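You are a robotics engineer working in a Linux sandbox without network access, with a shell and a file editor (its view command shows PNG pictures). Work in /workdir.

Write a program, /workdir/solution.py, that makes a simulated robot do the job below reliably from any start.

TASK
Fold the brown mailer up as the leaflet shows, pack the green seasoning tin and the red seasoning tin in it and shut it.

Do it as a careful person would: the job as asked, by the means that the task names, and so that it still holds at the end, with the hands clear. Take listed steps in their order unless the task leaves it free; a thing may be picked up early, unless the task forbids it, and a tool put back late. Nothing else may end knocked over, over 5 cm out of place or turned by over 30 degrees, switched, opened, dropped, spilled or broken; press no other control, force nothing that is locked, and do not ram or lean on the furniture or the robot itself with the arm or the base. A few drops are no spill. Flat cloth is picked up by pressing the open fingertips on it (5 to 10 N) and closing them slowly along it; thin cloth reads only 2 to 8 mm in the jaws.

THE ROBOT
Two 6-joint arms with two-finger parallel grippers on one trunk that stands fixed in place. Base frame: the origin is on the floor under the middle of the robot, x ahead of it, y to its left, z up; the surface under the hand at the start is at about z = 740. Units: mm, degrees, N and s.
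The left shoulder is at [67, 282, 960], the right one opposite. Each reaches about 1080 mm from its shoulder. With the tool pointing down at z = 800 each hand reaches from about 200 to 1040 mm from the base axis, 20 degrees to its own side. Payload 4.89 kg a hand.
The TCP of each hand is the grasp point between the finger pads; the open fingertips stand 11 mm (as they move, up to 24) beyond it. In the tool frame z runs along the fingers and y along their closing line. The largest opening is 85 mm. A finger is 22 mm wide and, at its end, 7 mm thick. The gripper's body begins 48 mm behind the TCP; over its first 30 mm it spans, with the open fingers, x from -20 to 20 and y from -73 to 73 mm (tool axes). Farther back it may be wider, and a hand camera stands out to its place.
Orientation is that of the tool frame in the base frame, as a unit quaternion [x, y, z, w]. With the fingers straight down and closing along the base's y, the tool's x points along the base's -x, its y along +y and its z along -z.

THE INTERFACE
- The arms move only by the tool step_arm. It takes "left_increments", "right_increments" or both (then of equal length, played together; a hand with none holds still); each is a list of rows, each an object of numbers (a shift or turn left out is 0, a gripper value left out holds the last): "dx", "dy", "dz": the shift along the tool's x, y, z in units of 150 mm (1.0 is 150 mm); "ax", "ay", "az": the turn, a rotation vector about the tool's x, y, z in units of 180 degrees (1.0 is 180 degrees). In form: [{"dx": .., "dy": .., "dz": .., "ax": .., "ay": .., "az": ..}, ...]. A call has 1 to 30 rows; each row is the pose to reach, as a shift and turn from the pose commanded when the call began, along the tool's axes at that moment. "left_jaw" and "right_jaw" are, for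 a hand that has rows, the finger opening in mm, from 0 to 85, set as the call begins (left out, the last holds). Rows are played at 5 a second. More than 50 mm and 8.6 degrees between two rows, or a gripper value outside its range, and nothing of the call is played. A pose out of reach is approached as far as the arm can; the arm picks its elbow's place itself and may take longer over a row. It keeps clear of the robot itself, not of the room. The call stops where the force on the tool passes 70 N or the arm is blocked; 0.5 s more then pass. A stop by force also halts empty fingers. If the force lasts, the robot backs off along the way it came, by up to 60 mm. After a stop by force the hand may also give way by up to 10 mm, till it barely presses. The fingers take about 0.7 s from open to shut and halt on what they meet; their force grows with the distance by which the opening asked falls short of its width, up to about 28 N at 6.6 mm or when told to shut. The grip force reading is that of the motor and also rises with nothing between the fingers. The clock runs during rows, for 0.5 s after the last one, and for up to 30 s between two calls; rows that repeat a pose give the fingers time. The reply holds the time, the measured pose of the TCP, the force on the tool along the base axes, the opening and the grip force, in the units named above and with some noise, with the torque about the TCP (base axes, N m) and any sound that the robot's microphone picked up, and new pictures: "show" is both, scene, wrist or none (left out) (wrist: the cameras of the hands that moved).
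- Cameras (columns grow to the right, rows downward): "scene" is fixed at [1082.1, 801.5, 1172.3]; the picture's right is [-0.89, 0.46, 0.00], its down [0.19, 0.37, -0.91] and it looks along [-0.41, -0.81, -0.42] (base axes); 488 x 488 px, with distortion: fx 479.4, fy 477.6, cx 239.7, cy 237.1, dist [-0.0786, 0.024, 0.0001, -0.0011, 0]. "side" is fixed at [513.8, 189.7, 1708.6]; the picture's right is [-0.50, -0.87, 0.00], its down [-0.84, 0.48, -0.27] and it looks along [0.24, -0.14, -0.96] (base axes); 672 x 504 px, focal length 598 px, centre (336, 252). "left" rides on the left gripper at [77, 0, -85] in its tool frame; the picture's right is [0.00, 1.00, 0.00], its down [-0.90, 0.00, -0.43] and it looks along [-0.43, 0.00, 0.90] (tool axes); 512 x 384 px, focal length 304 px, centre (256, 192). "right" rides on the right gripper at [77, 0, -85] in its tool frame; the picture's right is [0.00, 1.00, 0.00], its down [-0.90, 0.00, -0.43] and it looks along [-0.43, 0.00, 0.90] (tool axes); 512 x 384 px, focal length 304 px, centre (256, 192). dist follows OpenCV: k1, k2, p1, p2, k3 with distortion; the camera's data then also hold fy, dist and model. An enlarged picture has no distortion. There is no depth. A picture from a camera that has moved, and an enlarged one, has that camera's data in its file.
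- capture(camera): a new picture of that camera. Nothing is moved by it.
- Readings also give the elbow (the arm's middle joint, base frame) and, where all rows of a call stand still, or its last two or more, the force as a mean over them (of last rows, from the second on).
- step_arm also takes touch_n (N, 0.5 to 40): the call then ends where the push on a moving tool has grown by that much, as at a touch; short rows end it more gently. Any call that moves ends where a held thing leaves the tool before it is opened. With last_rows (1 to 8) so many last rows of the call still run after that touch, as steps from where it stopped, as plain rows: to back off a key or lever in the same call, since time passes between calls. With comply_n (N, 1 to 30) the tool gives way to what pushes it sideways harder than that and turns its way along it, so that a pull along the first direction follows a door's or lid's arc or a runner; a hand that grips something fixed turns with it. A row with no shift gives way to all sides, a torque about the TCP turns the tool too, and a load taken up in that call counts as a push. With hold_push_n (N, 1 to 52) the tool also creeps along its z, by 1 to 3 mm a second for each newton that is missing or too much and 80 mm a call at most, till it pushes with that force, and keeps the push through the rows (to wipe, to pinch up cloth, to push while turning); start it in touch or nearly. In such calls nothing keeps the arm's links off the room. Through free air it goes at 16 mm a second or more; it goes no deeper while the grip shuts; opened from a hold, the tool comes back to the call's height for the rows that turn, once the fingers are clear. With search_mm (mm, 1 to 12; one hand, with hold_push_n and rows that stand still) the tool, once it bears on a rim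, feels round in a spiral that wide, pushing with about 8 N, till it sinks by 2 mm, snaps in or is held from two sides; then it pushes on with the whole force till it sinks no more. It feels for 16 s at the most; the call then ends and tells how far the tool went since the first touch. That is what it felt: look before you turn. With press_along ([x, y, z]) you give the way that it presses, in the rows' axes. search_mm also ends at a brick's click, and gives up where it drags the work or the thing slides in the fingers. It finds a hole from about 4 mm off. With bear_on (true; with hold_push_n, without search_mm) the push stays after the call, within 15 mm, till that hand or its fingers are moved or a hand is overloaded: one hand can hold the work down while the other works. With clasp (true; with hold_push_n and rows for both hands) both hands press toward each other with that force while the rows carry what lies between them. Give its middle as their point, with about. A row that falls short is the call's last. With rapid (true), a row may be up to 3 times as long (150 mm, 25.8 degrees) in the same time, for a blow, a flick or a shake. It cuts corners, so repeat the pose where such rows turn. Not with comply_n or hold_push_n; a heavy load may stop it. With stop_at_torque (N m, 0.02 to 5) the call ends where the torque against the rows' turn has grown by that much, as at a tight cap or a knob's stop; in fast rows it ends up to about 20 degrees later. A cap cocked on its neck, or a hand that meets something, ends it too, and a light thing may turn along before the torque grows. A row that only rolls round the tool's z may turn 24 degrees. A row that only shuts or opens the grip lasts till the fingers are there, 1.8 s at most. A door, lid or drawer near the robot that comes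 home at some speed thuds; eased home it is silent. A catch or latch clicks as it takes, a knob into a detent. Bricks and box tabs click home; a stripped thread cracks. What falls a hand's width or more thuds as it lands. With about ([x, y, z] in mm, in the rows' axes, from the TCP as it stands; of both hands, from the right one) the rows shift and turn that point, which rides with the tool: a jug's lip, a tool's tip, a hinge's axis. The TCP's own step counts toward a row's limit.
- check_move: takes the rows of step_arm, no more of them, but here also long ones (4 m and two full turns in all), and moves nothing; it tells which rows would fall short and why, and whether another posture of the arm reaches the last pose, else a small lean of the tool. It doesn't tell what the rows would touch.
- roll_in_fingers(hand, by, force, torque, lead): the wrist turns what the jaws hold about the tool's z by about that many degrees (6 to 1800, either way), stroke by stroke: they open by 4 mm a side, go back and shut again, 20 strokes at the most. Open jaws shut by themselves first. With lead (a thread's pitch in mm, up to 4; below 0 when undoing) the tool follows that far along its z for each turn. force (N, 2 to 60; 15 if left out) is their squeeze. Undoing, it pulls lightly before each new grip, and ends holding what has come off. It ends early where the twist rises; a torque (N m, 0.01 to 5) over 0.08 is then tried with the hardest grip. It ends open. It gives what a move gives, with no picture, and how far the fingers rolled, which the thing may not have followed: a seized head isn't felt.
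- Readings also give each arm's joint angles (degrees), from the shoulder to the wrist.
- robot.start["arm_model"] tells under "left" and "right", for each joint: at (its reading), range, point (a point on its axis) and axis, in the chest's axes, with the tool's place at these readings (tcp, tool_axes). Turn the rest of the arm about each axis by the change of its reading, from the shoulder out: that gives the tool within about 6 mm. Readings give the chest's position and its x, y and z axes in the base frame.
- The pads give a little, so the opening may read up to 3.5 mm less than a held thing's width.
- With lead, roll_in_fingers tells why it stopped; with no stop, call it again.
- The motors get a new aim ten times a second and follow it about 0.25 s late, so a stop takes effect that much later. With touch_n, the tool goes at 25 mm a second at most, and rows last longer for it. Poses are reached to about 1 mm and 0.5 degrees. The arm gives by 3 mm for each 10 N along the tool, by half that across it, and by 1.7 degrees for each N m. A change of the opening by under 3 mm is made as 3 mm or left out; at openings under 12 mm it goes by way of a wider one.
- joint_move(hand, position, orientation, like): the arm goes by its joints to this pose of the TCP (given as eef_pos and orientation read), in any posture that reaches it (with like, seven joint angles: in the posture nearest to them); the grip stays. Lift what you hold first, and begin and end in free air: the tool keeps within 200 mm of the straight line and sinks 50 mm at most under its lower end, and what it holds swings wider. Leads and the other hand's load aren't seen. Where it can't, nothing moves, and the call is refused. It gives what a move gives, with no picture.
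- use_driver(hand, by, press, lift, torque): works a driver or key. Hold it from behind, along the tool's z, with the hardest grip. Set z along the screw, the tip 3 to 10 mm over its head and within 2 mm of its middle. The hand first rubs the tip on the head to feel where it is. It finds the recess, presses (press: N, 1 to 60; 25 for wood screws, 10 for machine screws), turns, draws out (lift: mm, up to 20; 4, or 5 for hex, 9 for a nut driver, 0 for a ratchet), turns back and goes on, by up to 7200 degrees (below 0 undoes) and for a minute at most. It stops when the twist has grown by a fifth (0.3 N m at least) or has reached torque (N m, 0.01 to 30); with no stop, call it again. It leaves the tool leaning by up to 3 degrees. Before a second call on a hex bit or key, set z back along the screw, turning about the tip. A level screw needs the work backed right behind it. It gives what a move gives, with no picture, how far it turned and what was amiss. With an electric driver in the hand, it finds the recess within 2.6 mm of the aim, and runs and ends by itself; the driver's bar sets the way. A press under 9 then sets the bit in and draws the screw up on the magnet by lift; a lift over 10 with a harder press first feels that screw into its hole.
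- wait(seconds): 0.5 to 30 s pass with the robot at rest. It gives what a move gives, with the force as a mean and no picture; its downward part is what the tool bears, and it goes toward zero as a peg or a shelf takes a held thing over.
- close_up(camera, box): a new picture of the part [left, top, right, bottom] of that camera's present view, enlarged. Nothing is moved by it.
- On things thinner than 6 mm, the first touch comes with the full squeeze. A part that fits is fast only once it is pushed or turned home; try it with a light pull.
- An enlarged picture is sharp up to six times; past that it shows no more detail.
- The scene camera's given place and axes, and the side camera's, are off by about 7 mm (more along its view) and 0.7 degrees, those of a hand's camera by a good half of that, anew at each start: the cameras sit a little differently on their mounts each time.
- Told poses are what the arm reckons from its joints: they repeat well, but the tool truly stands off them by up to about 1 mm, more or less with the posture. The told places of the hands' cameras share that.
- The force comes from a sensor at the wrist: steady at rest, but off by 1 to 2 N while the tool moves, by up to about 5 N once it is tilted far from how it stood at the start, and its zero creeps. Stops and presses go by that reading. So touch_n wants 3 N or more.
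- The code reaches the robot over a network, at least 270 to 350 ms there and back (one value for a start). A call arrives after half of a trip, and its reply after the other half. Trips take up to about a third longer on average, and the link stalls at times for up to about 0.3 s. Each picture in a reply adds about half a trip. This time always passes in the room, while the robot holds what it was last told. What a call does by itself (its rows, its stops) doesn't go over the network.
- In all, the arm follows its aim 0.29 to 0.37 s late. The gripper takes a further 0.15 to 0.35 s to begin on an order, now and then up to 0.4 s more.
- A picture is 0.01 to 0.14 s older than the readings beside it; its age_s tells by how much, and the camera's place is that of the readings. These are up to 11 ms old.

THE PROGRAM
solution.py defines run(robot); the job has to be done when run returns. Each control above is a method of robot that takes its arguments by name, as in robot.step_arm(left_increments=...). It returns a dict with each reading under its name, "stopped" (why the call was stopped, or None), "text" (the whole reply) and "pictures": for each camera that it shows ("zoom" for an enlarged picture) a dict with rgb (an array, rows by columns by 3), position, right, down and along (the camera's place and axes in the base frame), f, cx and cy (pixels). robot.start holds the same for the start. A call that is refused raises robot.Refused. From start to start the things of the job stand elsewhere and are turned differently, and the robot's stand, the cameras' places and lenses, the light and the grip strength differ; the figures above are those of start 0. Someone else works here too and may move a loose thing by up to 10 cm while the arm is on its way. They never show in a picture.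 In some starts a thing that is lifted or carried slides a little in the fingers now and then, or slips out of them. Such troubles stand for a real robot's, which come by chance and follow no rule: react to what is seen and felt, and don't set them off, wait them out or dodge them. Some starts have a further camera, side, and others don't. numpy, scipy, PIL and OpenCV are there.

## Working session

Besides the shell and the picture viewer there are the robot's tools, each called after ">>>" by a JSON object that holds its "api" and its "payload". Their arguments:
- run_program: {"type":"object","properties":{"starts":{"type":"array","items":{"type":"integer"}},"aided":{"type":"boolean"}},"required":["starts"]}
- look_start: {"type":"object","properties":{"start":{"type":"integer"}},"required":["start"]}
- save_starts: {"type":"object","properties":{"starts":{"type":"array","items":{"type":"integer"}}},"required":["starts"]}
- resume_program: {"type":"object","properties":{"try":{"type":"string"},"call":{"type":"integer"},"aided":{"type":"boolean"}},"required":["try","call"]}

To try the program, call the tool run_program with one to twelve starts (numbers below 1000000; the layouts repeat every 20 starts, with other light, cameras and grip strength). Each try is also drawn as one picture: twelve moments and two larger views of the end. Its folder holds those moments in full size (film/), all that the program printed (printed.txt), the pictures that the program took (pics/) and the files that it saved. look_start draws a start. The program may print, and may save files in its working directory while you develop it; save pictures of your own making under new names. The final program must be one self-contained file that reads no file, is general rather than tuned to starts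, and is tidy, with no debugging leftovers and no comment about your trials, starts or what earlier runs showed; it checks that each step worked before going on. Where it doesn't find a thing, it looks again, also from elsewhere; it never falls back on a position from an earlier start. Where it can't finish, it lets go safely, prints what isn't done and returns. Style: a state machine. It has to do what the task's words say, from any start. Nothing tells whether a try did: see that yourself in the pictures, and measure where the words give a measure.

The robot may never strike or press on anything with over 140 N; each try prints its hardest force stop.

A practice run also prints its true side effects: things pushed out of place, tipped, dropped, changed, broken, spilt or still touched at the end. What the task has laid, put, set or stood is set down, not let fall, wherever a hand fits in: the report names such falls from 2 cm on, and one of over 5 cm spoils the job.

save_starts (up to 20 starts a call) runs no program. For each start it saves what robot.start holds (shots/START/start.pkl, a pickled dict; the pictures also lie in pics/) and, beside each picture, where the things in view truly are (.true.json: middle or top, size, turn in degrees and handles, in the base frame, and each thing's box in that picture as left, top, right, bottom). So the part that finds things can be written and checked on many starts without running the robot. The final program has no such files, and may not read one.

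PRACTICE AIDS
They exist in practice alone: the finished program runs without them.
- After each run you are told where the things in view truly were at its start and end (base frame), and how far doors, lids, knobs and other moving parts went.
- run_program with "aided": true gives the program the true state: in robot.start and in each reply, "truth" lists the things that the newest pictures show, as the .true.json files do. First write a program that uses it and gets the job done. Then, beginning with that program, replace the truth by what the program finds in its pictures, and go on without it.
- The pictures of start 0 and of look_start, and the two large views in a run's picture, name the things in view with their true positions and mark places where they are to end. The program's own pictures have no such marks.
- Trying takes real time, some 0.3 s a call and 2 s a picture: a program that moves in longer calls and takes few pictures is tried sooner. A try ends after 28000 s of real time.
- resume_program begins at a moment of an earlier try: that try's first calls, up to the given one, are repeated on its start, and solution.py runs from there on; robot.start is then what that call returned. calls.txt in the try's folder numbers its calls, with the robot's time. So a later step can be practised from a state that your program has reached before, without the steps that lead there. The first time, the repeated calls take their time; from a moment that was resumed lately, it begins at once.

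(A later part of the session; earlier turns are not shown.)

```bash
cd /workdir && ls && wc -l src/*
```

```text
dev
mk.py
mk.sh
pics
runs
shots
solution.py
src
start0
tmp
tools_montage.py
v.py
   141 src/a_geom.py
   320 src/b_arm.py
    85 src/c_mailer.py
   180 src/d_eyes.py
   230 src/d_fit.py
   172 src/e_ways.py
   241 src/f_plan.py
   168 src/g_look.py
   698 src/h_job.py
  2235 total
```

```bash
cd /workdir && cat src/h_job.py
```

```text
# ---------------------------------------------------------------- the job

MOVED = 12.0  # a thing that is seen this far off has moved
FAIR = 0.8  # a thing that is seen less plainly than this is not seen


class Job:
    """The state machine. A state does its step, checks it, and raises Trouble if it has to be tried again."""

    TRIES = 4

    def __init__(self, robot):
        self.rig = Rig(robot)
        self.eyes = Eyes(self.rig)
        self.planner = self.table = self.box = self.board = self.home = self.parking = self.stations = None
        self.folds, self.outcomes, self.firm, self.locked, self.tins, self.slots = {}, [], set(), [], {}, {}
        self.stage = self.holding = self.held = self.carried = None
        self.states = [
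            ("survey the table", self.survey),
            ("move the board aside", self.park_board),
            ("calibrate the cameras on the blank", self.calibrate),
            ("crease the front wall", partial(self.crease, "crease front", "front")),
            ("crease the tuck flap", partial(self.crease, "crease tuck", "tuck")),
            ("fold the back wall up", self.fold_back),
            ("fold the front wall up", self.fold_front),
            ("fold the first back ear in", partial(self.fold_ear, "first ears", 1)),
            ("fold the first front ear in", partial(self.fold_ear, "first ears", -1)),
            ("stand the walls upright", self.straighten_walls),
            ("crease the first side", partial(self.crease, "first side", "side")),
            ("roll the first side over", partial(self.roll_side, "first side")),
            ("fold the second back ear in", partial(self.fold_ear, "second ears", 1)),
            ("fold the second front ear in", partial(self.fold_ear, "second ears", -1)),
            ("crease the second side", partial(self.crease, "second side", "side")),
            ("roll the second side over", partial(self.roll_side, "second side")),
            ("fold one wing in", partial(self.fold_wing, "second wing")),
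            ("fold the other wing in", partial(self.fold_wing, "first wing")),
            ("fold the tuck flap", self.fold_tuck),
            ("pack the green tin", partial(self.pack, "green")),
            ("pack the red tin", partial(self.pack, "red")),
            ("shut the lid", self.shut),
            ("put the board back", self.return_board)]

    def run(self):
        state, tries = 0, 0
        while state < len(self.states):
            name, action = self.states[state]
            try:
                if tries:
                    self.recover()
                action()
                print("done:", name)
                state, tries = state + 1, 0
            except Trouble as trouble:
                print(f"trouble ({name}): {trouble}")
                tries += 1
                if tries == self.TRIES:
                    self.give_up(state)
                    break
                if isinstance(trouble, NoWay) and self.stage:
                    self.stations.update(self.planner.replan(self.stations, self.stage, spot_of(self.box)))
        self.clear_hands()

    def recover(self):
        """After trouble: draw back a hand that is at the work, and see what has become of the mailer."""
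        rig = self.rig
        for hand in set(HANDS) - rig.busy:
            if np.linalg.norm(rig.force(hand)) > 12:
                rig.move(hand, shift(12 * unit(rig.force(hand))) @ rig.aim[hand])
                rig.aim[hand] = rig.pose(hand)
            if not self.carried and rig.clearance(hand, rig.joints(hand), rig.opening(hand), self.blocks())[0] < 0:
                rig.jaw(hand, max(rig.opening(hand), 28))
                rig.move(hand, rig.aim[hand] @ shift(0, 0, -70), step=15)
        if self.stations:
            self.put_tin_down()
            self.see_mailer()

    def give_up(self, state):
        undone = [name for name, _ in self.states[state:]]
        try:
            self.recover()
        except Trouble as trouble:
            print("trouble (let go):", trouble)
        if self.home is not None and len(undone) > 1:
            try:
                self.return_board()
                undone.pop()
            except Trouble as trouble:
                print("trouble (put the board back):", trouble)
        print("NOT DONE:", "; ".join(undone))

    def clear_hands(self):
        try:
            self.release()
            for hand in HANDS:
                self.rig.rest(hand, self.blocks())
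        except Trouble as trouble:
            print("NOT DONE: take the hands away:", trouble)

    # ------------------------------------------------ what is where

    def blocks(self, mailer=True, board=True):
        blocks = list(self.planner.blocks) if self.planner else []
        if mailer and self.box is not None:
            blocks += panel_blocks(self.box, self.folds)
        if board and self.board is not None:
            blocks.append(board_block(self.board))
        return blocks

    def find(self, name, hands, points, measure, wish, coming=None, glance=False, tried=()):
        """Look from one place after another, till a thing is plainly where it was thought to be or two views agree.

        `measure` notes what a picture shows, and returns how far off the thing was and how plainly it is seen.
        A glance is a first picture from where the hand stands.
        """
        hands, tried, doubt = [hand for hand in hands if hand not in self.rig.busy], list(tried), 0
        for attempt in range(7):
            try:
                if glance and not attempt:
                    picture = self.eyes.capture(hands[0])
                else:
                    picture = self.eyes.look(hands, points(), wish, self.blocks(), tried, coming)
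            except NoWay:
                continue
            moved, plain = measure(picture, doubt)
            if moved < MOVED and plain > (FAIR if attempt or glance else 1):
                return picture
            doubt += plain < FAIR
        raise Trouble(f"the {name} is not found")

    def see_mailer(self, hands=HANDS, side=0, height=1.0, **options):
        """Returns how far the mailer is from where it was thought to be. Folds that changed are seen from two sides."""
        before, points, pictures = self.box, outline_of(self.folds), []
        wishes = [vec(0.15 * side, -0.45, height)]
        if self.outcomes:
            changing = np.vstack([outline_of({**self.folds, **outcome}, outcome) for outcome in self.outcomes])
            points = np.vstack([points[::2], changing[np.linspace(0, len(changing) - 1, len(points)).astype(int)]])
            wishes.append(vec(0.85 * (side or 1), 0.15, height))
        for wish in wishes:
            pictures.append(self.find("mailer", hands, lambda: place(self.box, points),
                                      partial(self.measure_mailer, earlier=pictures), self.box[:3, :3] @ wish,
                                      tried=[picture.camera[:3, 3] for picture in pictures], **options))
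        self.outcomes = []
        return offset(before, self.box)

    def measure_mailer(self, picture, doubt, earlier=()):
        box, plain, folds = self.eyes.mailer([picture, *earlier], self.box, self.folds, self.outcomes, self.firm, doubt)
        moved = offset(box, self.box)
        if plain > FAIR:
            self.box = box
            self.folds.update(folds)
        return moved, plain

    def fold(self, name):
        return self.folds.get(name, 0.0)

    def expect(self, *outcomes):
        """The folds are about to change to one of some outcomes, likely to the first, or else not at all."""
        before = {name: self.fold(name) for outcome in outcomes for name in outcome if name not in self.firm}
        self.outcomes = [{name: outcome.get(name, before[name]) for name in before} for outcome in (*outcomes, {})]
        self.folds.update(self.outcomes[0])

    def see_board(self, hands=HANDS, **options):
        """Returns how far the board is from where it was thought to be."""
        def measure(picture, doubt):
            board, plain = self.eyes.board(picture, lying(self.board), doubt)
            moved = offset(board, lying(self.board))
            if plain > FAIR:
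                self.board = alike(spot_of(board), self.board)
            return moved, plain

        before = lying(self.board)
        self.find("board", hands, lambda: place(lying(self.board), BOARD_OUTLINE * 1.5), measure, Z, **options)
        return offset(before, lying(self.board))

    def see_tin(self, colour, hands, **options):
        """Returns how far a tin is from where it was thought to be."""
        def measure(picture, doubt):
            tin, plain = self.eyes.tin(picture, colour, self.tins[colour], doubt)
            moved = offset(tin, self.tins[colour])
            if plain > FAIR:
                self.tins[colour] = self.resting(tin)
            return moved, plain

        before = self.tins.setdefault(colour, lying(self.board, TABLE + BOARD[2]))
        wish = self.box[:3, :3] @ vec(0, -0.25, 1) if self.in_box(before) else Z
        self.find(f"{colour} tin", hands, lambda: place(self.tins[colour], TIN_OUTLINE * 3), measure, wish, **options)
        return offset(before, self.tins[colour])

    def in_box(self, tin):
        return (abs(spot_of(inverse(self.box) @ tin)[:2]) < (85, 50)).all()

    def resting(self, tin):
        """A tin's pose, level and at the height of what is under it."""
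        on_board = (abs(spot_of(inverse(lying(self.board)) @ tin)[:2]) < BOARD[:2] / 2).all()
        return lying(spot_of(tin), TABLE + (BOARD[2] if on_board else CARD if self.in_box(tin) else 0))

    def survey(self):
        self.table, leaflet, blank, self.board = self.eyes.layout()
        self.planner = Planner(self.rig, self.table, leaflet)
        self.box = lying(blank)
        self.see_mailer()
        self.see_board()
        self.parking, self.stations = self.planner.plan(spot_of(self.box), self.board)

    def calibrate(self):
        """Both cameras look at the blank from all sides, which tells how they sit on their mounts."""
        self.bring_mailer("crease front")
        pictures = []
        for hand, bearing in itertools.product(HANDS, (0, 90, 180, 270)):
            points = place(self.box, outline_of(self.folds))
            picture = self.eyes.look([hand], points, vec(cos(bearing), sin(bearing), 1.8), self.blocks(), [])
            moved, plain = self.measure_mailer(picture, 0)
            if plain > FAIR:
                pictures.append(picture)
                if moved > 2.5 * MOVED:
                    raise Trouble("the blank was moved")
        if min(sum(picture.hand == hand for picture in pictures) for hand in HANDS) < 3:
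            raise Trouble("the blank is not plainly seen")
        self.box = self.eyes.calibrate(pictures, self.box)

    # ------------------------------------------------ moving things over the table

    def next_leg(self, way, grips, opening, blocks, longest):
        """The hand and the grip that take a thing farthest along a way, and that part of the way."""
        lengths = np.cumsum(np.linalg.norm(np.diff(way, axis=0, prepend=way[:1]) * (1, 1, 3), axis=1))
        way, best = way[:max(2, np.searchsorted(lengths, longest))], None
        for hand, grip in itertools.product(HANDS, grips):
            poses = np.concatenate([lying(way[:1]) @ grip @ shift(0, 0, -90), lying(way) @ grip])
            room, joints, _, _ = self.planner.reach(hand, poses, blocks, opening)
            count = np.cumprod((room > 8) & (abs(np.diff(joints[:, 5], prepend=joints[0, 5])) < 90)).sum() - 1
            merit = count + min(room[:count + 1].min(), 40) / 50 if count > 1 else 0
            if merit and (best is None or merit > best[0]):
                best = (merit, hand, grip, way[:count])
        if best is None:
            raise NoWay("neither hand can move the thing on")
        return best[1:]

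    def drag(self, hand, grip, opening, leg, gains, force, see):
        """Press on a thing and draw it along, unless it has moved. The fingers slip, so they go farther by the gains."""
        rig, slip = self.rig, (np.asarray(gains) - 1) * (leg - leg[0])
        poses = lying(leg + slip - slip[-1] / 2) @ grip
        rig.transfer(hand, shift(95 * Z) @ poses[0], self.blocks(), jaw=opening)
        if see([hand], glance=True) > MOVED:
            return False
        rig.fly(hand, shift(95 * Z) @ poses[0], self.blocks())
        rig.ease(hand, shift(10 * Z) @ poses[0])
        if not rig.touch(hand, 18, force=4):
            raise Trouble("the fingers met nothing to drag")
        poses[:, 2, 3] = rig.aim[hand][2, 3]
        stop = rig.push(hand, np.concatenate([[rig.aim[hand]] * 3, poses[1:]]), force, -Z, step=15, angle=3)
        rig.move(hand, shift(95 * Z) @ rig.aim[hand])
        rig.aim[hand] = rig.pose(hand)
        if stop:
            raise Trouble(f"the drag was stopped: {stop}")
        return True

    def move_board(self, goal):
        self.release()
        for _ in range(8):
            if np.linalg.norm(self.board[:2] - goal[:2]) < 12 and abs(wrap(2 * (self.board[2] - goal[2]))) < 14:
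                return
            blocks = self.blocks(board=False)
            way = self.planner.slide(BOARD_OUTLINE, self.board, alike(goal, self.board), blocks)
            if way is None:
                raise Trouble("there is no free way for the board")
            hand, grip, leg = self.next_leg(way, [BOARD_PRESS, HALF_TURN @ BOARD_PRESS], 70, blocks, 700)
            if self.drag(hand, grip, 70, leg, 1.0, 12, self.see_board):
                self.home = leg[0] if self.home is None else self.home
                self.board = leg[-1]
                self.see_board([hand])
        raise Trouble("the board does not get to its place")

    def park_board(self):
        self.move_board(self.parking)

    def return_board(self):
        self.stage = None
        self.release()
        self.see_board()
        self.move_board(self.home)

    def carry(self, hand, grip, leg):
        """Take the box along by a finished side wall."""
        rig = self.rig
        self.hold("wall", hand, 1 if grip[0, 3] < 0 else -1, bear=False)
        rig.rest(other(hand), self.blocks())
        rig.unload(hand)
        start, rig.load[hand] = rig.aim[hand], np.zeros((1, 4))
        stop = rig.move(hand, shift(2 * Z) @ lying(leg[1:]) @ inverse(self.box) @ start, step=15, angle=4)
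        rig.load[hand] = NO_LOAD
        self.box, self.held = (lying(spot_of(rig.aim[hand] @ inverse(start) @ pose)) for pose in (self.box, self.held))
        if stop:
            self.release()
            raise Trouble(f"the box was not carried along: {stop}")
        rig.bear(hand, HOLDS["wall"].force)

    def in_place(self, stage):
        """Whether the mailer is at the spot of a stage, or near it with room enough."""
        (goal, hand, side, planned), here = self.stations[stage], spot_of(self.box)
        margin = min(self.planner.margin(STAGES[stage], hand, side, here[None])[0],
< truncated lines 302-406 >
...aise Trouble("the fingers did not find the table")
            height = rig.pose(hand)[2, 3] - tip_reach(20) - TABLE + 0.7
            rig.go(hand, [at(edge.at(0, 7, height))] * 2)
            inward = -self.box[:3, :3] @ (edge.out * (side, 1, 1))
            rig.push(hand, [rig.aim[hand]] * 7, edge.force, inward)
            angles = list(np.linspace(0, edge.angle, int(edge.angle * edge.length / 171) + 1)[1:]) + [edge.angle]
            rig.push(hand, at([edge.at(angle) for angle in angles]) @ inverse(at(edge.at(0))) @ rig.aim[hand], edge.force, inward)
            rig.go(hand, at([edge.at(edge.angle, 8), edge.at(0, 12, 0.7 * edge.length * sin(edge.angle))]), step=8)
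            rig.go_by(hand, 30 * Z)
            self.see_mailer([hand], side)
        if self.edge_height(name, side) < 9:
            raise Trouble("the edge still lies on the table")

    def edge_height(self, name, side):
        edge = EDGES[name]
        tip = (edge.hinge + edge.out * edge.length) * (side, 1, 0)
        return place(panel_poses(self.folds)[("inner", side) if name == "side" else name], tip)[2]

    def overfold(self, hand, at, end):
        """Creases spring back, so a wall is held well past upright for a while."""
        self.rig.go(hand, at([on_wall(end, angle) for angle in list(np.linspace(82, 156, 8)) + [156, 156]]), step=12)
        self.rig.wait(14)
        self.rig.go(hand, at([on_wall(end, angle) for angle in np.linspace(150, 72, 7)] + [on_wall(end, 72, 12)]), step=12)

    def fold_back(self):
        rig = self.rig
        hand, side, at = self.prepare("back")
        flat = self.fold("back") < 50
        rig.transfer(hand, at(shift(25 * Z) @ UNDER_LID[0] if flat else on_wall(1, 58, 45)), self.blocks(), jaw=20)
        self.expect({"back": 90, "lid": 2, "tuck": 19, ("back ear", 1): -15, ("back ear", -1): -15}, {"back": 68})
        if flat:
            rig.go(hand, at(UNDER_LID[:2]))
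            rig.go(hand, at(UNDER_LID[2:]), step=5)
            rig.go(hand, at(LID_OVER), step=20)
            rig.go(hand, at(LID_OVER[-2:2:-1] + [on_wall(1, 58, 45)]), step=25)
        rig.go(hand, at(on_wall(1, 62, 8)))
        self.overfold(hand, at, 1)
        rig.go(hand, at(on_wall(1, 72, 35)))
        self.see_mailer([hand], side)
        if self.fold("back") < 82:
            raise Trouble("the back wall does not stay upright")

    def fold_front(self):
        rig = self.rig
        hand, side, at = self.prepare("front")
        flat = self.fold("front") < 45
        rig.transfer(hand, at(shift(25 * Z) @ UNDER_FRONT[0] if flat else shift(40 * Z) @ on_wall(-1, 62, 25)),
                     self.blocks(), jaw=20)
        self.expect({"front": 90, ("front ear", 1): -15, ("front ear", -1): -15}, {"front": 55})
        if flat:
            rig.go(hand, at(UNDER_FRONT[:2]))
            rig.go(hand, at(UNDER_FRONT[2:]), step=5)
            rig.go(hand, at([on_wall(-1, angle) for angle in (50, 60, 72)]))
        else:
            rig.go(hand, at(on_wall(-1, 62, 25)))
        self.overfold(hand, at, -1)
        rig.go_by(hand, 60 * Z)
        self.see_mailer([hand], side)
        if self.fold("front") < 82:
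            raise Trouble("the front wall does not stay upright")

    def fold_ear(self, stage, end):
        rig = self.rig
        hand, side, at = self.prepare(stage)
        wall, ear = ("back", ("back ear", side)) if end > 0 else ("front", ("front ear", side))
        entry, *way = ear_way(end, np.clip(self.fold(wall) - 2, 80, 92))
        rig.transfer(hand, at(entry), self.blocks(), jaw=0)
        self.expect({ear: 90, wall: 78}, {ear: 90})
        rig.go(hand, at(way[0]))
        rig.go(hand, at(way[1:] + way[-1:]), step=12, angle=7)
        rig.wait(12)
        rig.go(hand, at(way[-2:5:-1] + [shift(15, 0, 60) @ way[6]]), step=15)
        self.see_mailer([hand], side)
        if self.fold(ear) < 75:
            raise Trouble("the ear does not stay in")

    def straighten_walls(self):
        """The side wall only fits over the ears if the front and back walls stand upright."""
        hand, side, at = self.prepare("first side")
        rig, leaning = self.rig, {wall: 89 for wall in ("front", "back") if self.fold(wall) < 88}
        if "front" in leaning:
            way = [flank((55, y, 40), Y, 0, 15) for y in (-85, -52)]
            rig.transfer(hand, shift(60 * Z) @ at(way[0]), self.blocks(), jaw=0)
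            rig.go(hand, at([way[0], way[1], way[1], way[0]]), step=8)
            rig.go_by(hand, 60 * Z)
        if "back" in leaning:
            up = vec(cos(35) * sin(45), sin(35) * sin(45), cos(45))
            way = [tool((78, y, 35), -up, np.cross(np.cross(up, Z), -up)) for y in (90, 63)]
            rig.transfer(hand, at(shift(80, 5, 20) @ way[0]), self.blocks(), jaw=0)
            rig.go(hand, at(way[0]))
            rig.go(hand, at([way[1], way[1], way[0]]), step=8)
            rig.go(hand, at(shift(80, 5, 20) @ way[0]))
        if leaning:
            self.expect(leaning)
            self.see_mailer([hand], side)
            if min(map(self.fold, leaning)) < 83:
                raise Trouble("a wall still leans outward")

    def squeeze_side(self, hand, at):
        """Pinch the double wall shut, which brings its tabs over the slots. Tells whether it did.

        The tabs may jam on the floor on their way; lifting in the grip frees them.
        """
        rig = self.rig
        for _ in range(3):
            rig.go(hand, [at(SQUEEZE)] * 6, jaw=7)
            if rig.opening(hand) > 12:
                rig.go(hand, [at(shift(10 * Z) @ SQUEEZE)] * 4, step=2)
            if rig.opening(hand) < 12:
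                rig.move(hand, at(SQUEEZE), step=2)
                return True
            rig.go(hand, [rig.aim[hand]] * 3 + [at(SQUEEZE)], step=4, jaw=28)
        return False

    def roll_side(self, stage):
        """Raise the side flap, roll it over the ears, and press its tabs into the floor's slots."""
        rig = self.rig
        hand, side, at = self.prepare(stage)
        chain = [(name, side) for name in ("outer", "top", "inner")]
        flat = self.fold(chain[0]) < 30
        rig.transfer(hand, at(shift(30 * Z) @ SIDE_UP[0] if flat else shift(70, 0, 50) @ ROLL[3][0]), self.blocks(),
                     jaw=20 if flat else ROLL[3][1])
        self.expect(*(dict(zip(chain, angles)) for angles in ((90, 93, 86), (89, 76, 95), (52, 35, 70))))
        if flat:
            rig.go(hand, at(SIDE_UP[0]))
            rig.go(hand, at(SIDE_UP[1:6]), step=5)
            rig.go(hand, at(SIDE_UP[6:]), step=12)
        else:
            rig.go(hand, at(shift(70, 0, 8) @ ROLL[3][0]))
        for pose, opening in ROLL if flat else ROLL[3:]:
            rig.go(hand, [at(pose)] * 2, step=8, angle=7, jaw=opening)
        squeezed = self.squeeze_side(hand, at)
        if squeezed:
            rig.push(hand, [rig.aim[hand]] * 16, 48, -Z)
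            rig.push(hand, [rig.aim[hand]] * 12, 30, -Z, jaw=20)
        rig.go(hand, rig.aim[hand] @ shift(0, 0, -110))
        rig.aim[hand] = rig.pose(hand)
        self.see_mailer([hand], side)
        if not squeezed or abs(self.fold(chain[0]) - 90) > 8 or abs(sum(map(self.fold, chain)) - 270) > 12:
            raise Trouble("the side wall is not locked")
        self.locked.append(side)
        fixed = {"front": 89.5, "back": 90, ("front ear", side): 90, ("back ear", side): 90, **dict(zip(chain, (89.6, 93.5, 86)))}
        self.folds.update(fixed)
        self.firm.update(fixed)

    def fold_wing(self, stage):
        rig = self.rig
        hand, side, at = self.prepare(stage)
        entry, *way = wing_way(self.fold("back") + self.fold("lid") - 90)
        rig.transfer(hand, at(entry), self.blocks(), jaw=0)
        self.expect({("wing", side): 98, "lid": self.fold("lid")})
        rig.go(hand, at(way[0]))
        rig.go(hand, at(way[1:] + way[-1:]), step=12, angle=7)
        rig.wait(12)
        rig.go(hand, at(way[-2:3:-1] + [shift(15, -50, 30) @ way[4]]), step=15)
        self.see_mailer([hand], side)
        if self.fold(("wing", side)) < 88:
            raise Trouble("the wing does not stay in")

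    def fold_tuck(self):
        rig = self.rig
        hand, side, at = self.prepare("tuck")
        lid, tuck = self.fold("back") + self.fold("lid") - 90, self.fold("tuck")
        rig.transfer(hand, at(on_tuck(lid, tuck, 30) @ shift(0, 0, -55)), self.blocks(), jaw=40)
        self.expect({"lid": -18, "tuck": 69})
        rig.go(hand, at(on_tuck(lid, tuck, 30)), step=15)
        rig.go(hand, [at(on_tuck(lid, tuck))] * 6, jaw=0)
        if rig.opening(hand) > 1.5:
            rig.go(hand, at([on_tuck(*step) for step in TUCK_OVER if step[1] > tuck + 10]), step=12, angle=5)
            rig.wait(12)
            rig.go(hand, at([on_tuck(-40, 110), on_tuck(-25, 80)]), step=12, angle=5)
        rig.jaw(hand, 40, rows=3)
        rig.go(hand, rig.aim[hand] @ shift(0, 0, -70))
        self.see_mailer([hand], side)
        if self.fold("tuck") < 60 or self.fold("lid") > -11:
            raise Trouble("the tuck flap does not stay folded, with the lid leaning back")

    # ------------------------------------------------ packing and shutting

    def way_to_tin(self, colour, hand):
        """The poses that lead a hand down to a tin, which it takes by its long sides."""
        tin = self.tins[colour]
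        if self.in_box(tin):
            x, y, yaw = alike(spot_of(inverse(self.box) @ tin), vec(0, 0, 0))
            return self.box @ np.array(TIN_IN + [tin_rest(x, -3 * abs(x) / SLOT, y) @ turn(Z, yaw)]) @ TIN_GRIP
        grips = np.array([tin, tin @ HALF_TURN, self.box]) @ TIN_GRIP
        rooms, joints, _, _ = self.planner.reach(hand, grips, self.blocks(board=False), 76)
        merits = np.minimum(rooms, 25) - abs(joints[:, 5] - joints[2, 5]) / 20
        return np.array([shift(60 * Z), shift(30 * Z), np.eye(4)]) @ grips[merits[:2].argmax()]

    def pick(self, colour, hand):
        rig, opening = self.rig, 66 if self.in_box(self.tins[colour]) else 76
        for _ in range(4):
            rig.transfer(hand, self.way_to_tin(colour, hand)[0], self.blocks(), jaw=opening)
            if self.see_tin(colour, [hand], glance=True) < MOVED:
                break
        else:
            raise Trouble("the tin does not stay in one place")
        way = self.way_to_tin(colour, hand)
        rig.fly(hand, way[0], self.blocks())
        if rig.move(hand, way[1:], step=10, touch_n=8) is None or gap(rig.pose(hand), way[-1])[0] < 7:
            rig.jaw(hand, 40, rows=6)
        if TIN[0] - 5 < rig.opening(hand) < TIN[0] + 3:
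            rig.load[hand], self.carried = TIN_LOAD, (colour, hand, way)
        else:
            rig.jaw(hand, opening)
        self.back_out(hand, way)
        if not self.carried:
            raise Trouble("the fingers missed the tin")

    def back_out(self, hand, way):
        """Go back up a way that leads down."""
        above = [pose for pose in way[:0:-1] if pose[2, 3] > self.rig.aim[hand][2, 3] + 3]
        self.rig.go(hand, above + [way[0]], step=15)

    def set_down(self, hand, way):
        """Lead a tin along a way, lower it till it rests, and take the hand back."""
        rig = self.rig
        if rig.move(hand, way[1:], step=10, touch_n=15) or not rig.touch(hand, 14):
            self.back_out(hand, way)
            raise Trouble("the tin does not come to rest where it should")
        rig.load[hand], self.carried = NO_LOAD, None
        rig.jaw(hand, 61)
        rig.go(hand, [rig.aim[hand] @ shift(0, 0, -30), *way[-3::-1]], step=15)

    def put_tin_down(self):
        """Put a tin that is still in the hand back where it lay. One that has slipped out is sought under the hand."""
        if self.carried:
            (colour, hand, way), rig = self.carried, self.rig
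            if len(rig.load[hand]) and rig.opening(hand) > TIN[0] - 6:
                rig.transfer(hand, way[0], self.blocks(), step=30)
                self.set_down(hand, [*way[:-1], shift(6 * Z) @ way[-1]])
            else:
                self.tins[colour] = self.resting(rig.pose(hand) @ inverse(TIN_GRIP))
                rig.load[hand], self.carried = NO_LOAD, None

    def packed(self, colour):
        """Whether a tin lies in the box and leaves room for the wings, the tuck flap and the other tin."""
        corners = place(inverse(self.box) @ self.tins[colour], TIN_OUTLINE)
        if abs(corners[:, 0]).max() < 74 and -49 < corners[:, 1].min() < -30 and abs(corners[:, 0].mean()) > 24:
            self.slots[colour] = np.sign(corners[:, 0].mean()) * SLOT
        return colour in self.slots

    def pack(self, colour):
        rig, hand = self.rig, self.stations["pack"][1]
        self.bring_mailer("pack")
        self.release()
        self.see_board([hand])
        self.see_tin(colour, [hand], glance=colour not in self.tins)
        if self.packed(colour):
            return
        x = -SLOT if SLOT in self.slots.values() else SLOT
        way = np.array(TIN_IN + [tin_rest(x, 8, y=2), tin_rest(x, 6)])
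        self.pick(colour, hand)
        for _ in range(4):
            rig.transfer(hand, self.box @ way[0] @ TIN_GRIP, self.blocks(), step=30)
            with rig.staying(hand):
                side = rig.arms[other(hand)].side * self.box[1, 0] * 2
                if self.see_mailer([other(hand)], side, coming=rig.balls_at(hand, self.box @ way @ TIN_GRIP)) < MOVED:
                    break
        grip, plain = self.eyes.held_tin(self.eyes.capture(hand), colour)
        if plain < FAIR or rig.opening(hand) < TIN[0] - 6:
            raise Trouble("the tin is not seen in the hand")
        if gap(grip, TIN_GRIP)[0] > 10 or gap(grip, TIN_GRIP)[1] > 8:
            raise Trouble("the tin has slid in the fingers")
        self.set_down(hand, self.box @ way @ grip)
        self.tins[colour] = self.box @ shift(x, 5, CARD)
        self.see_mailer([hand], height=1.6)
        self.see_tin(colour, [hand], glance=True)
        if not self.packed(colour):
            raise Trouble("the tin does not lie in its place")

    def shut(self):
        """One fingertip brings the lid down while the other guides the tuck flap behind the front wall."""
        rig = self.rig
        hand, side, at = self.prepare("shut")
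        start = shift(6 * Y) @ on_lid(min(self.fold("back") + self.fold("lid") - 96, -10), *LID_DOWN[0][1:])
        rig.transfer(hand, at(start @ shift(0, 0, -45)), self.blocks(), jaw=85)
        self.expect({"lid": 90, "tuck": 90}, {"lid": 54, "tuck": 60})
        rig.go(hand, at(start), step=15)
        rig.go(hand, at([on_lid(*step) for step in LID_DOWN[1:]]), step=12)
        for step in TUCK_IN + LID_HOME:
            rig.go(hand, [at(on_lid(*step))] * 2, step=6, angle=5, jaw=step[3])
        rig.wait(12)
        rig.go_by(hand, 80 * Z, step=10)
        self.release()
        self.see_mailer(side=side, height=0.45)
        if self.fold("back") + self.fold("lid") < 175:
            raise Trouble("the lid is not shut")


def run(robot):
    Job(robot).run()
```

```bash
cd /workdir && sed -n 296,410p src/h_job.py
```

```text
        rig.bear(hand, HOLDS["wall"].force)

    def in_place(self, stage):
        """Whether the mailer is at the spot of a stage, or near it with room enough."""
        (goal, hand, side, planned), here = self.stations[stage], spot_of(self.box)
        margin = min(self.planner.margin(STAGES[stage], hand, side, here[None])[0],
                     self.planner.off_board(STAGES[stage], side, here[None], self.board)[0])
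        off = np.linalg.norm(vec(*(here - goal)[:2], 3 * wrap(here[2] - goal[2])))
        return off < 9 or off < (45 if self.locked else 22) and margin > min(planned - 10, 12)

    def bring_mailer(self, stage):
        self.stage, gains = stage, vec(1.25, 1.25, 1.7)
        for _ in range(16):
            if self.in_place(stage):
                return
            blocks = self.blocks(mailer=False)
            way = self.planner.slide(outline_of(self.folds), spot_of(self.box), self.stations[stage][0], blocks)
            if way is None:
                raise NoWay("there is no free way for the mailer")
            with contextlib.suppress(NoWay):
                self.carry(*self.next_leg(way, [sided(WALL_GRIP, -wall) for wall in self.locked], 20, blocks, 900))
                continue
            if self.slots:
                raise NoWay("neither hand reaches a wall of the box")
            self.release()
            flat = self.fold("back") < 30
            grips = [turn(Z, angle) @ FLOOR_PRESS for angle in (0, 90, 180, 270)] if flat else [LEANING_PRESS]
            mover, grip, leg = self.next_leg(way, grips, 80, blocks, 230 if flat else 130)
            if self.drag(mover, grip, 80, circling(leg), gains, 15, self.see_mailer):
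                self.box = lying(leg[-1])
                self.see_mailer([mover])
                asked, went = leg[-1] - leg[0], spot_of(self.box) - leg[0]
                if np.linalg.norm(asked[:2]) > 60:
                    gains[:2] = np.clip(gains[0] * (asked[:2] @ asked[:2]) / max(asked[:2] @ went[:2], 1), 1.0, 1.6)
                if abs(asked[2]) > 10:
                    gains[2] = np.clip(gains[2] / max(wrap(went[2]) / asked[2], 0.1), 1.0, 2.4)
        raise Trouble("the mailer does not get to its place")

    # ------------------------------------------------ holding the mailer

    def hold(self, name, hand, side, bear=True):
        """Have a hand hold the mailer, for work on the given side, while the other hand watches."""
        rig, hold = self.rig, HOLDS[name]
        if self.holding == (name, hand, side):
            if bear:
                self.see_mailer([other(hand)], side)
            if offset(self.box, self.held) < 14:
                if bear and rig.force(hand)[2] < 0.6 * hold.force:
                    rig.bear(hand, hold.force)
                return
        self.release()
        for _ in range(4):
            entry, pose = self.box @ sided([hold.entry, hold.pose], side)
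            rig.transfer(hand, entry, self.blocks(), jaw=hold.opening)
            with rig.staying(hand):
                if self.see_mailer([other(hand)], side, coming=rig.balls_at(hand, [entry, pose])) < MOVED:
                    break
        else:
            raise Trouble("the mailer does not stay in one place")
        self.holding, self.held = (name, hand, side), self.box
        rig.busy.add(hand)
        try:
            rig.ease(hand, self.box @ sided([hold.entry, hold.near], side))
            if name == "wall":
                rig.go(hand, [self.box @ sided(WALL_GRIP, side)] * 6, jaw=0)
                met = 6 < rig.opening(hand) < 13
            else:
                met = rig.touch(hand, 18) and abs(rig.pose(hand)[2, 3] - (self.box @ hold.pose)[2, 3]) < 5
            if not met:
                raise Trouble(f"the {hand} hand missed its hold")
            if bear:
                rig.bear(hand, hold.force)
            if self.see_mailer([other(hand)], side, glance=True) > MOVED:
                raise Trouble("the mailer moved away from under the hand")
        except Trouble:
            self.release()
            raise

    def release(self):
        if self.holding:
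            (name, hand, side), rig = self.holding, self.rig
            rig.rest(other(hand), self.blocks())
            self.holding = None
            rig.busy.discard(hand)
            rig.unload(hand)
            if name == "wall":
                rig.go(hand, [self.held @ sided(HOLDS[name].pose, side)] * 4, jaw=HOLDS[name].opening)
            rig.go(hand, self.held @ sided([HOLDS[name].near, HOLDS[name].entry], side), step=25)

    def prepare(self, stage):
        """Get a stage ready. Returns the working hand, its side, and a function that places its ways."""
        _, hand, side, _ = self.stations[stage]
        for _ in range(2):
            self.bring_mailer(stage)
            self.hold(STAGES[stage].hold_name, other(hand), side)
            if self.in_place(stage):
                break
        return hand, side, lambda poses: self.box @ sided(poses, side)

    # ------------------------------------------------ folding

    def crease(self, stage, name):
        """Catch a free edge of the flat card and push it up, so that it stays off the table."""
        rig, edge = self.rig, EDGES[name]
        hand, side, at = self.prepare(stage)
        if self.edge_height(name, side) < 9:
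            rig.transfer(hand, at(edge.at(0, 8, 40)), self.blocks(), jaw=20)
            self.expect(*([{("inner", side): 22}, {("top", side): 16, ("inner", side): 4}] if name == "side" else [{name: 17}]))
            rig.go(hand, at(edge.at(0, 8, 6)))
            if not rig.touch(hand, 14):
                raise Trouble("the fingers did not find the table")
            height = rig.pose(hand)[2, 3] - tip_reach(20) - TABLE + 0.7
            rig.go(hand, [at(edge.at(0, 7, height))] * 2)
            inward = -self.box[:3, :3] @ (edge.out * (side, 1, 1))
            rig.push(hand, [rig.aim[hand]] * 7, edge.force, inward)
```

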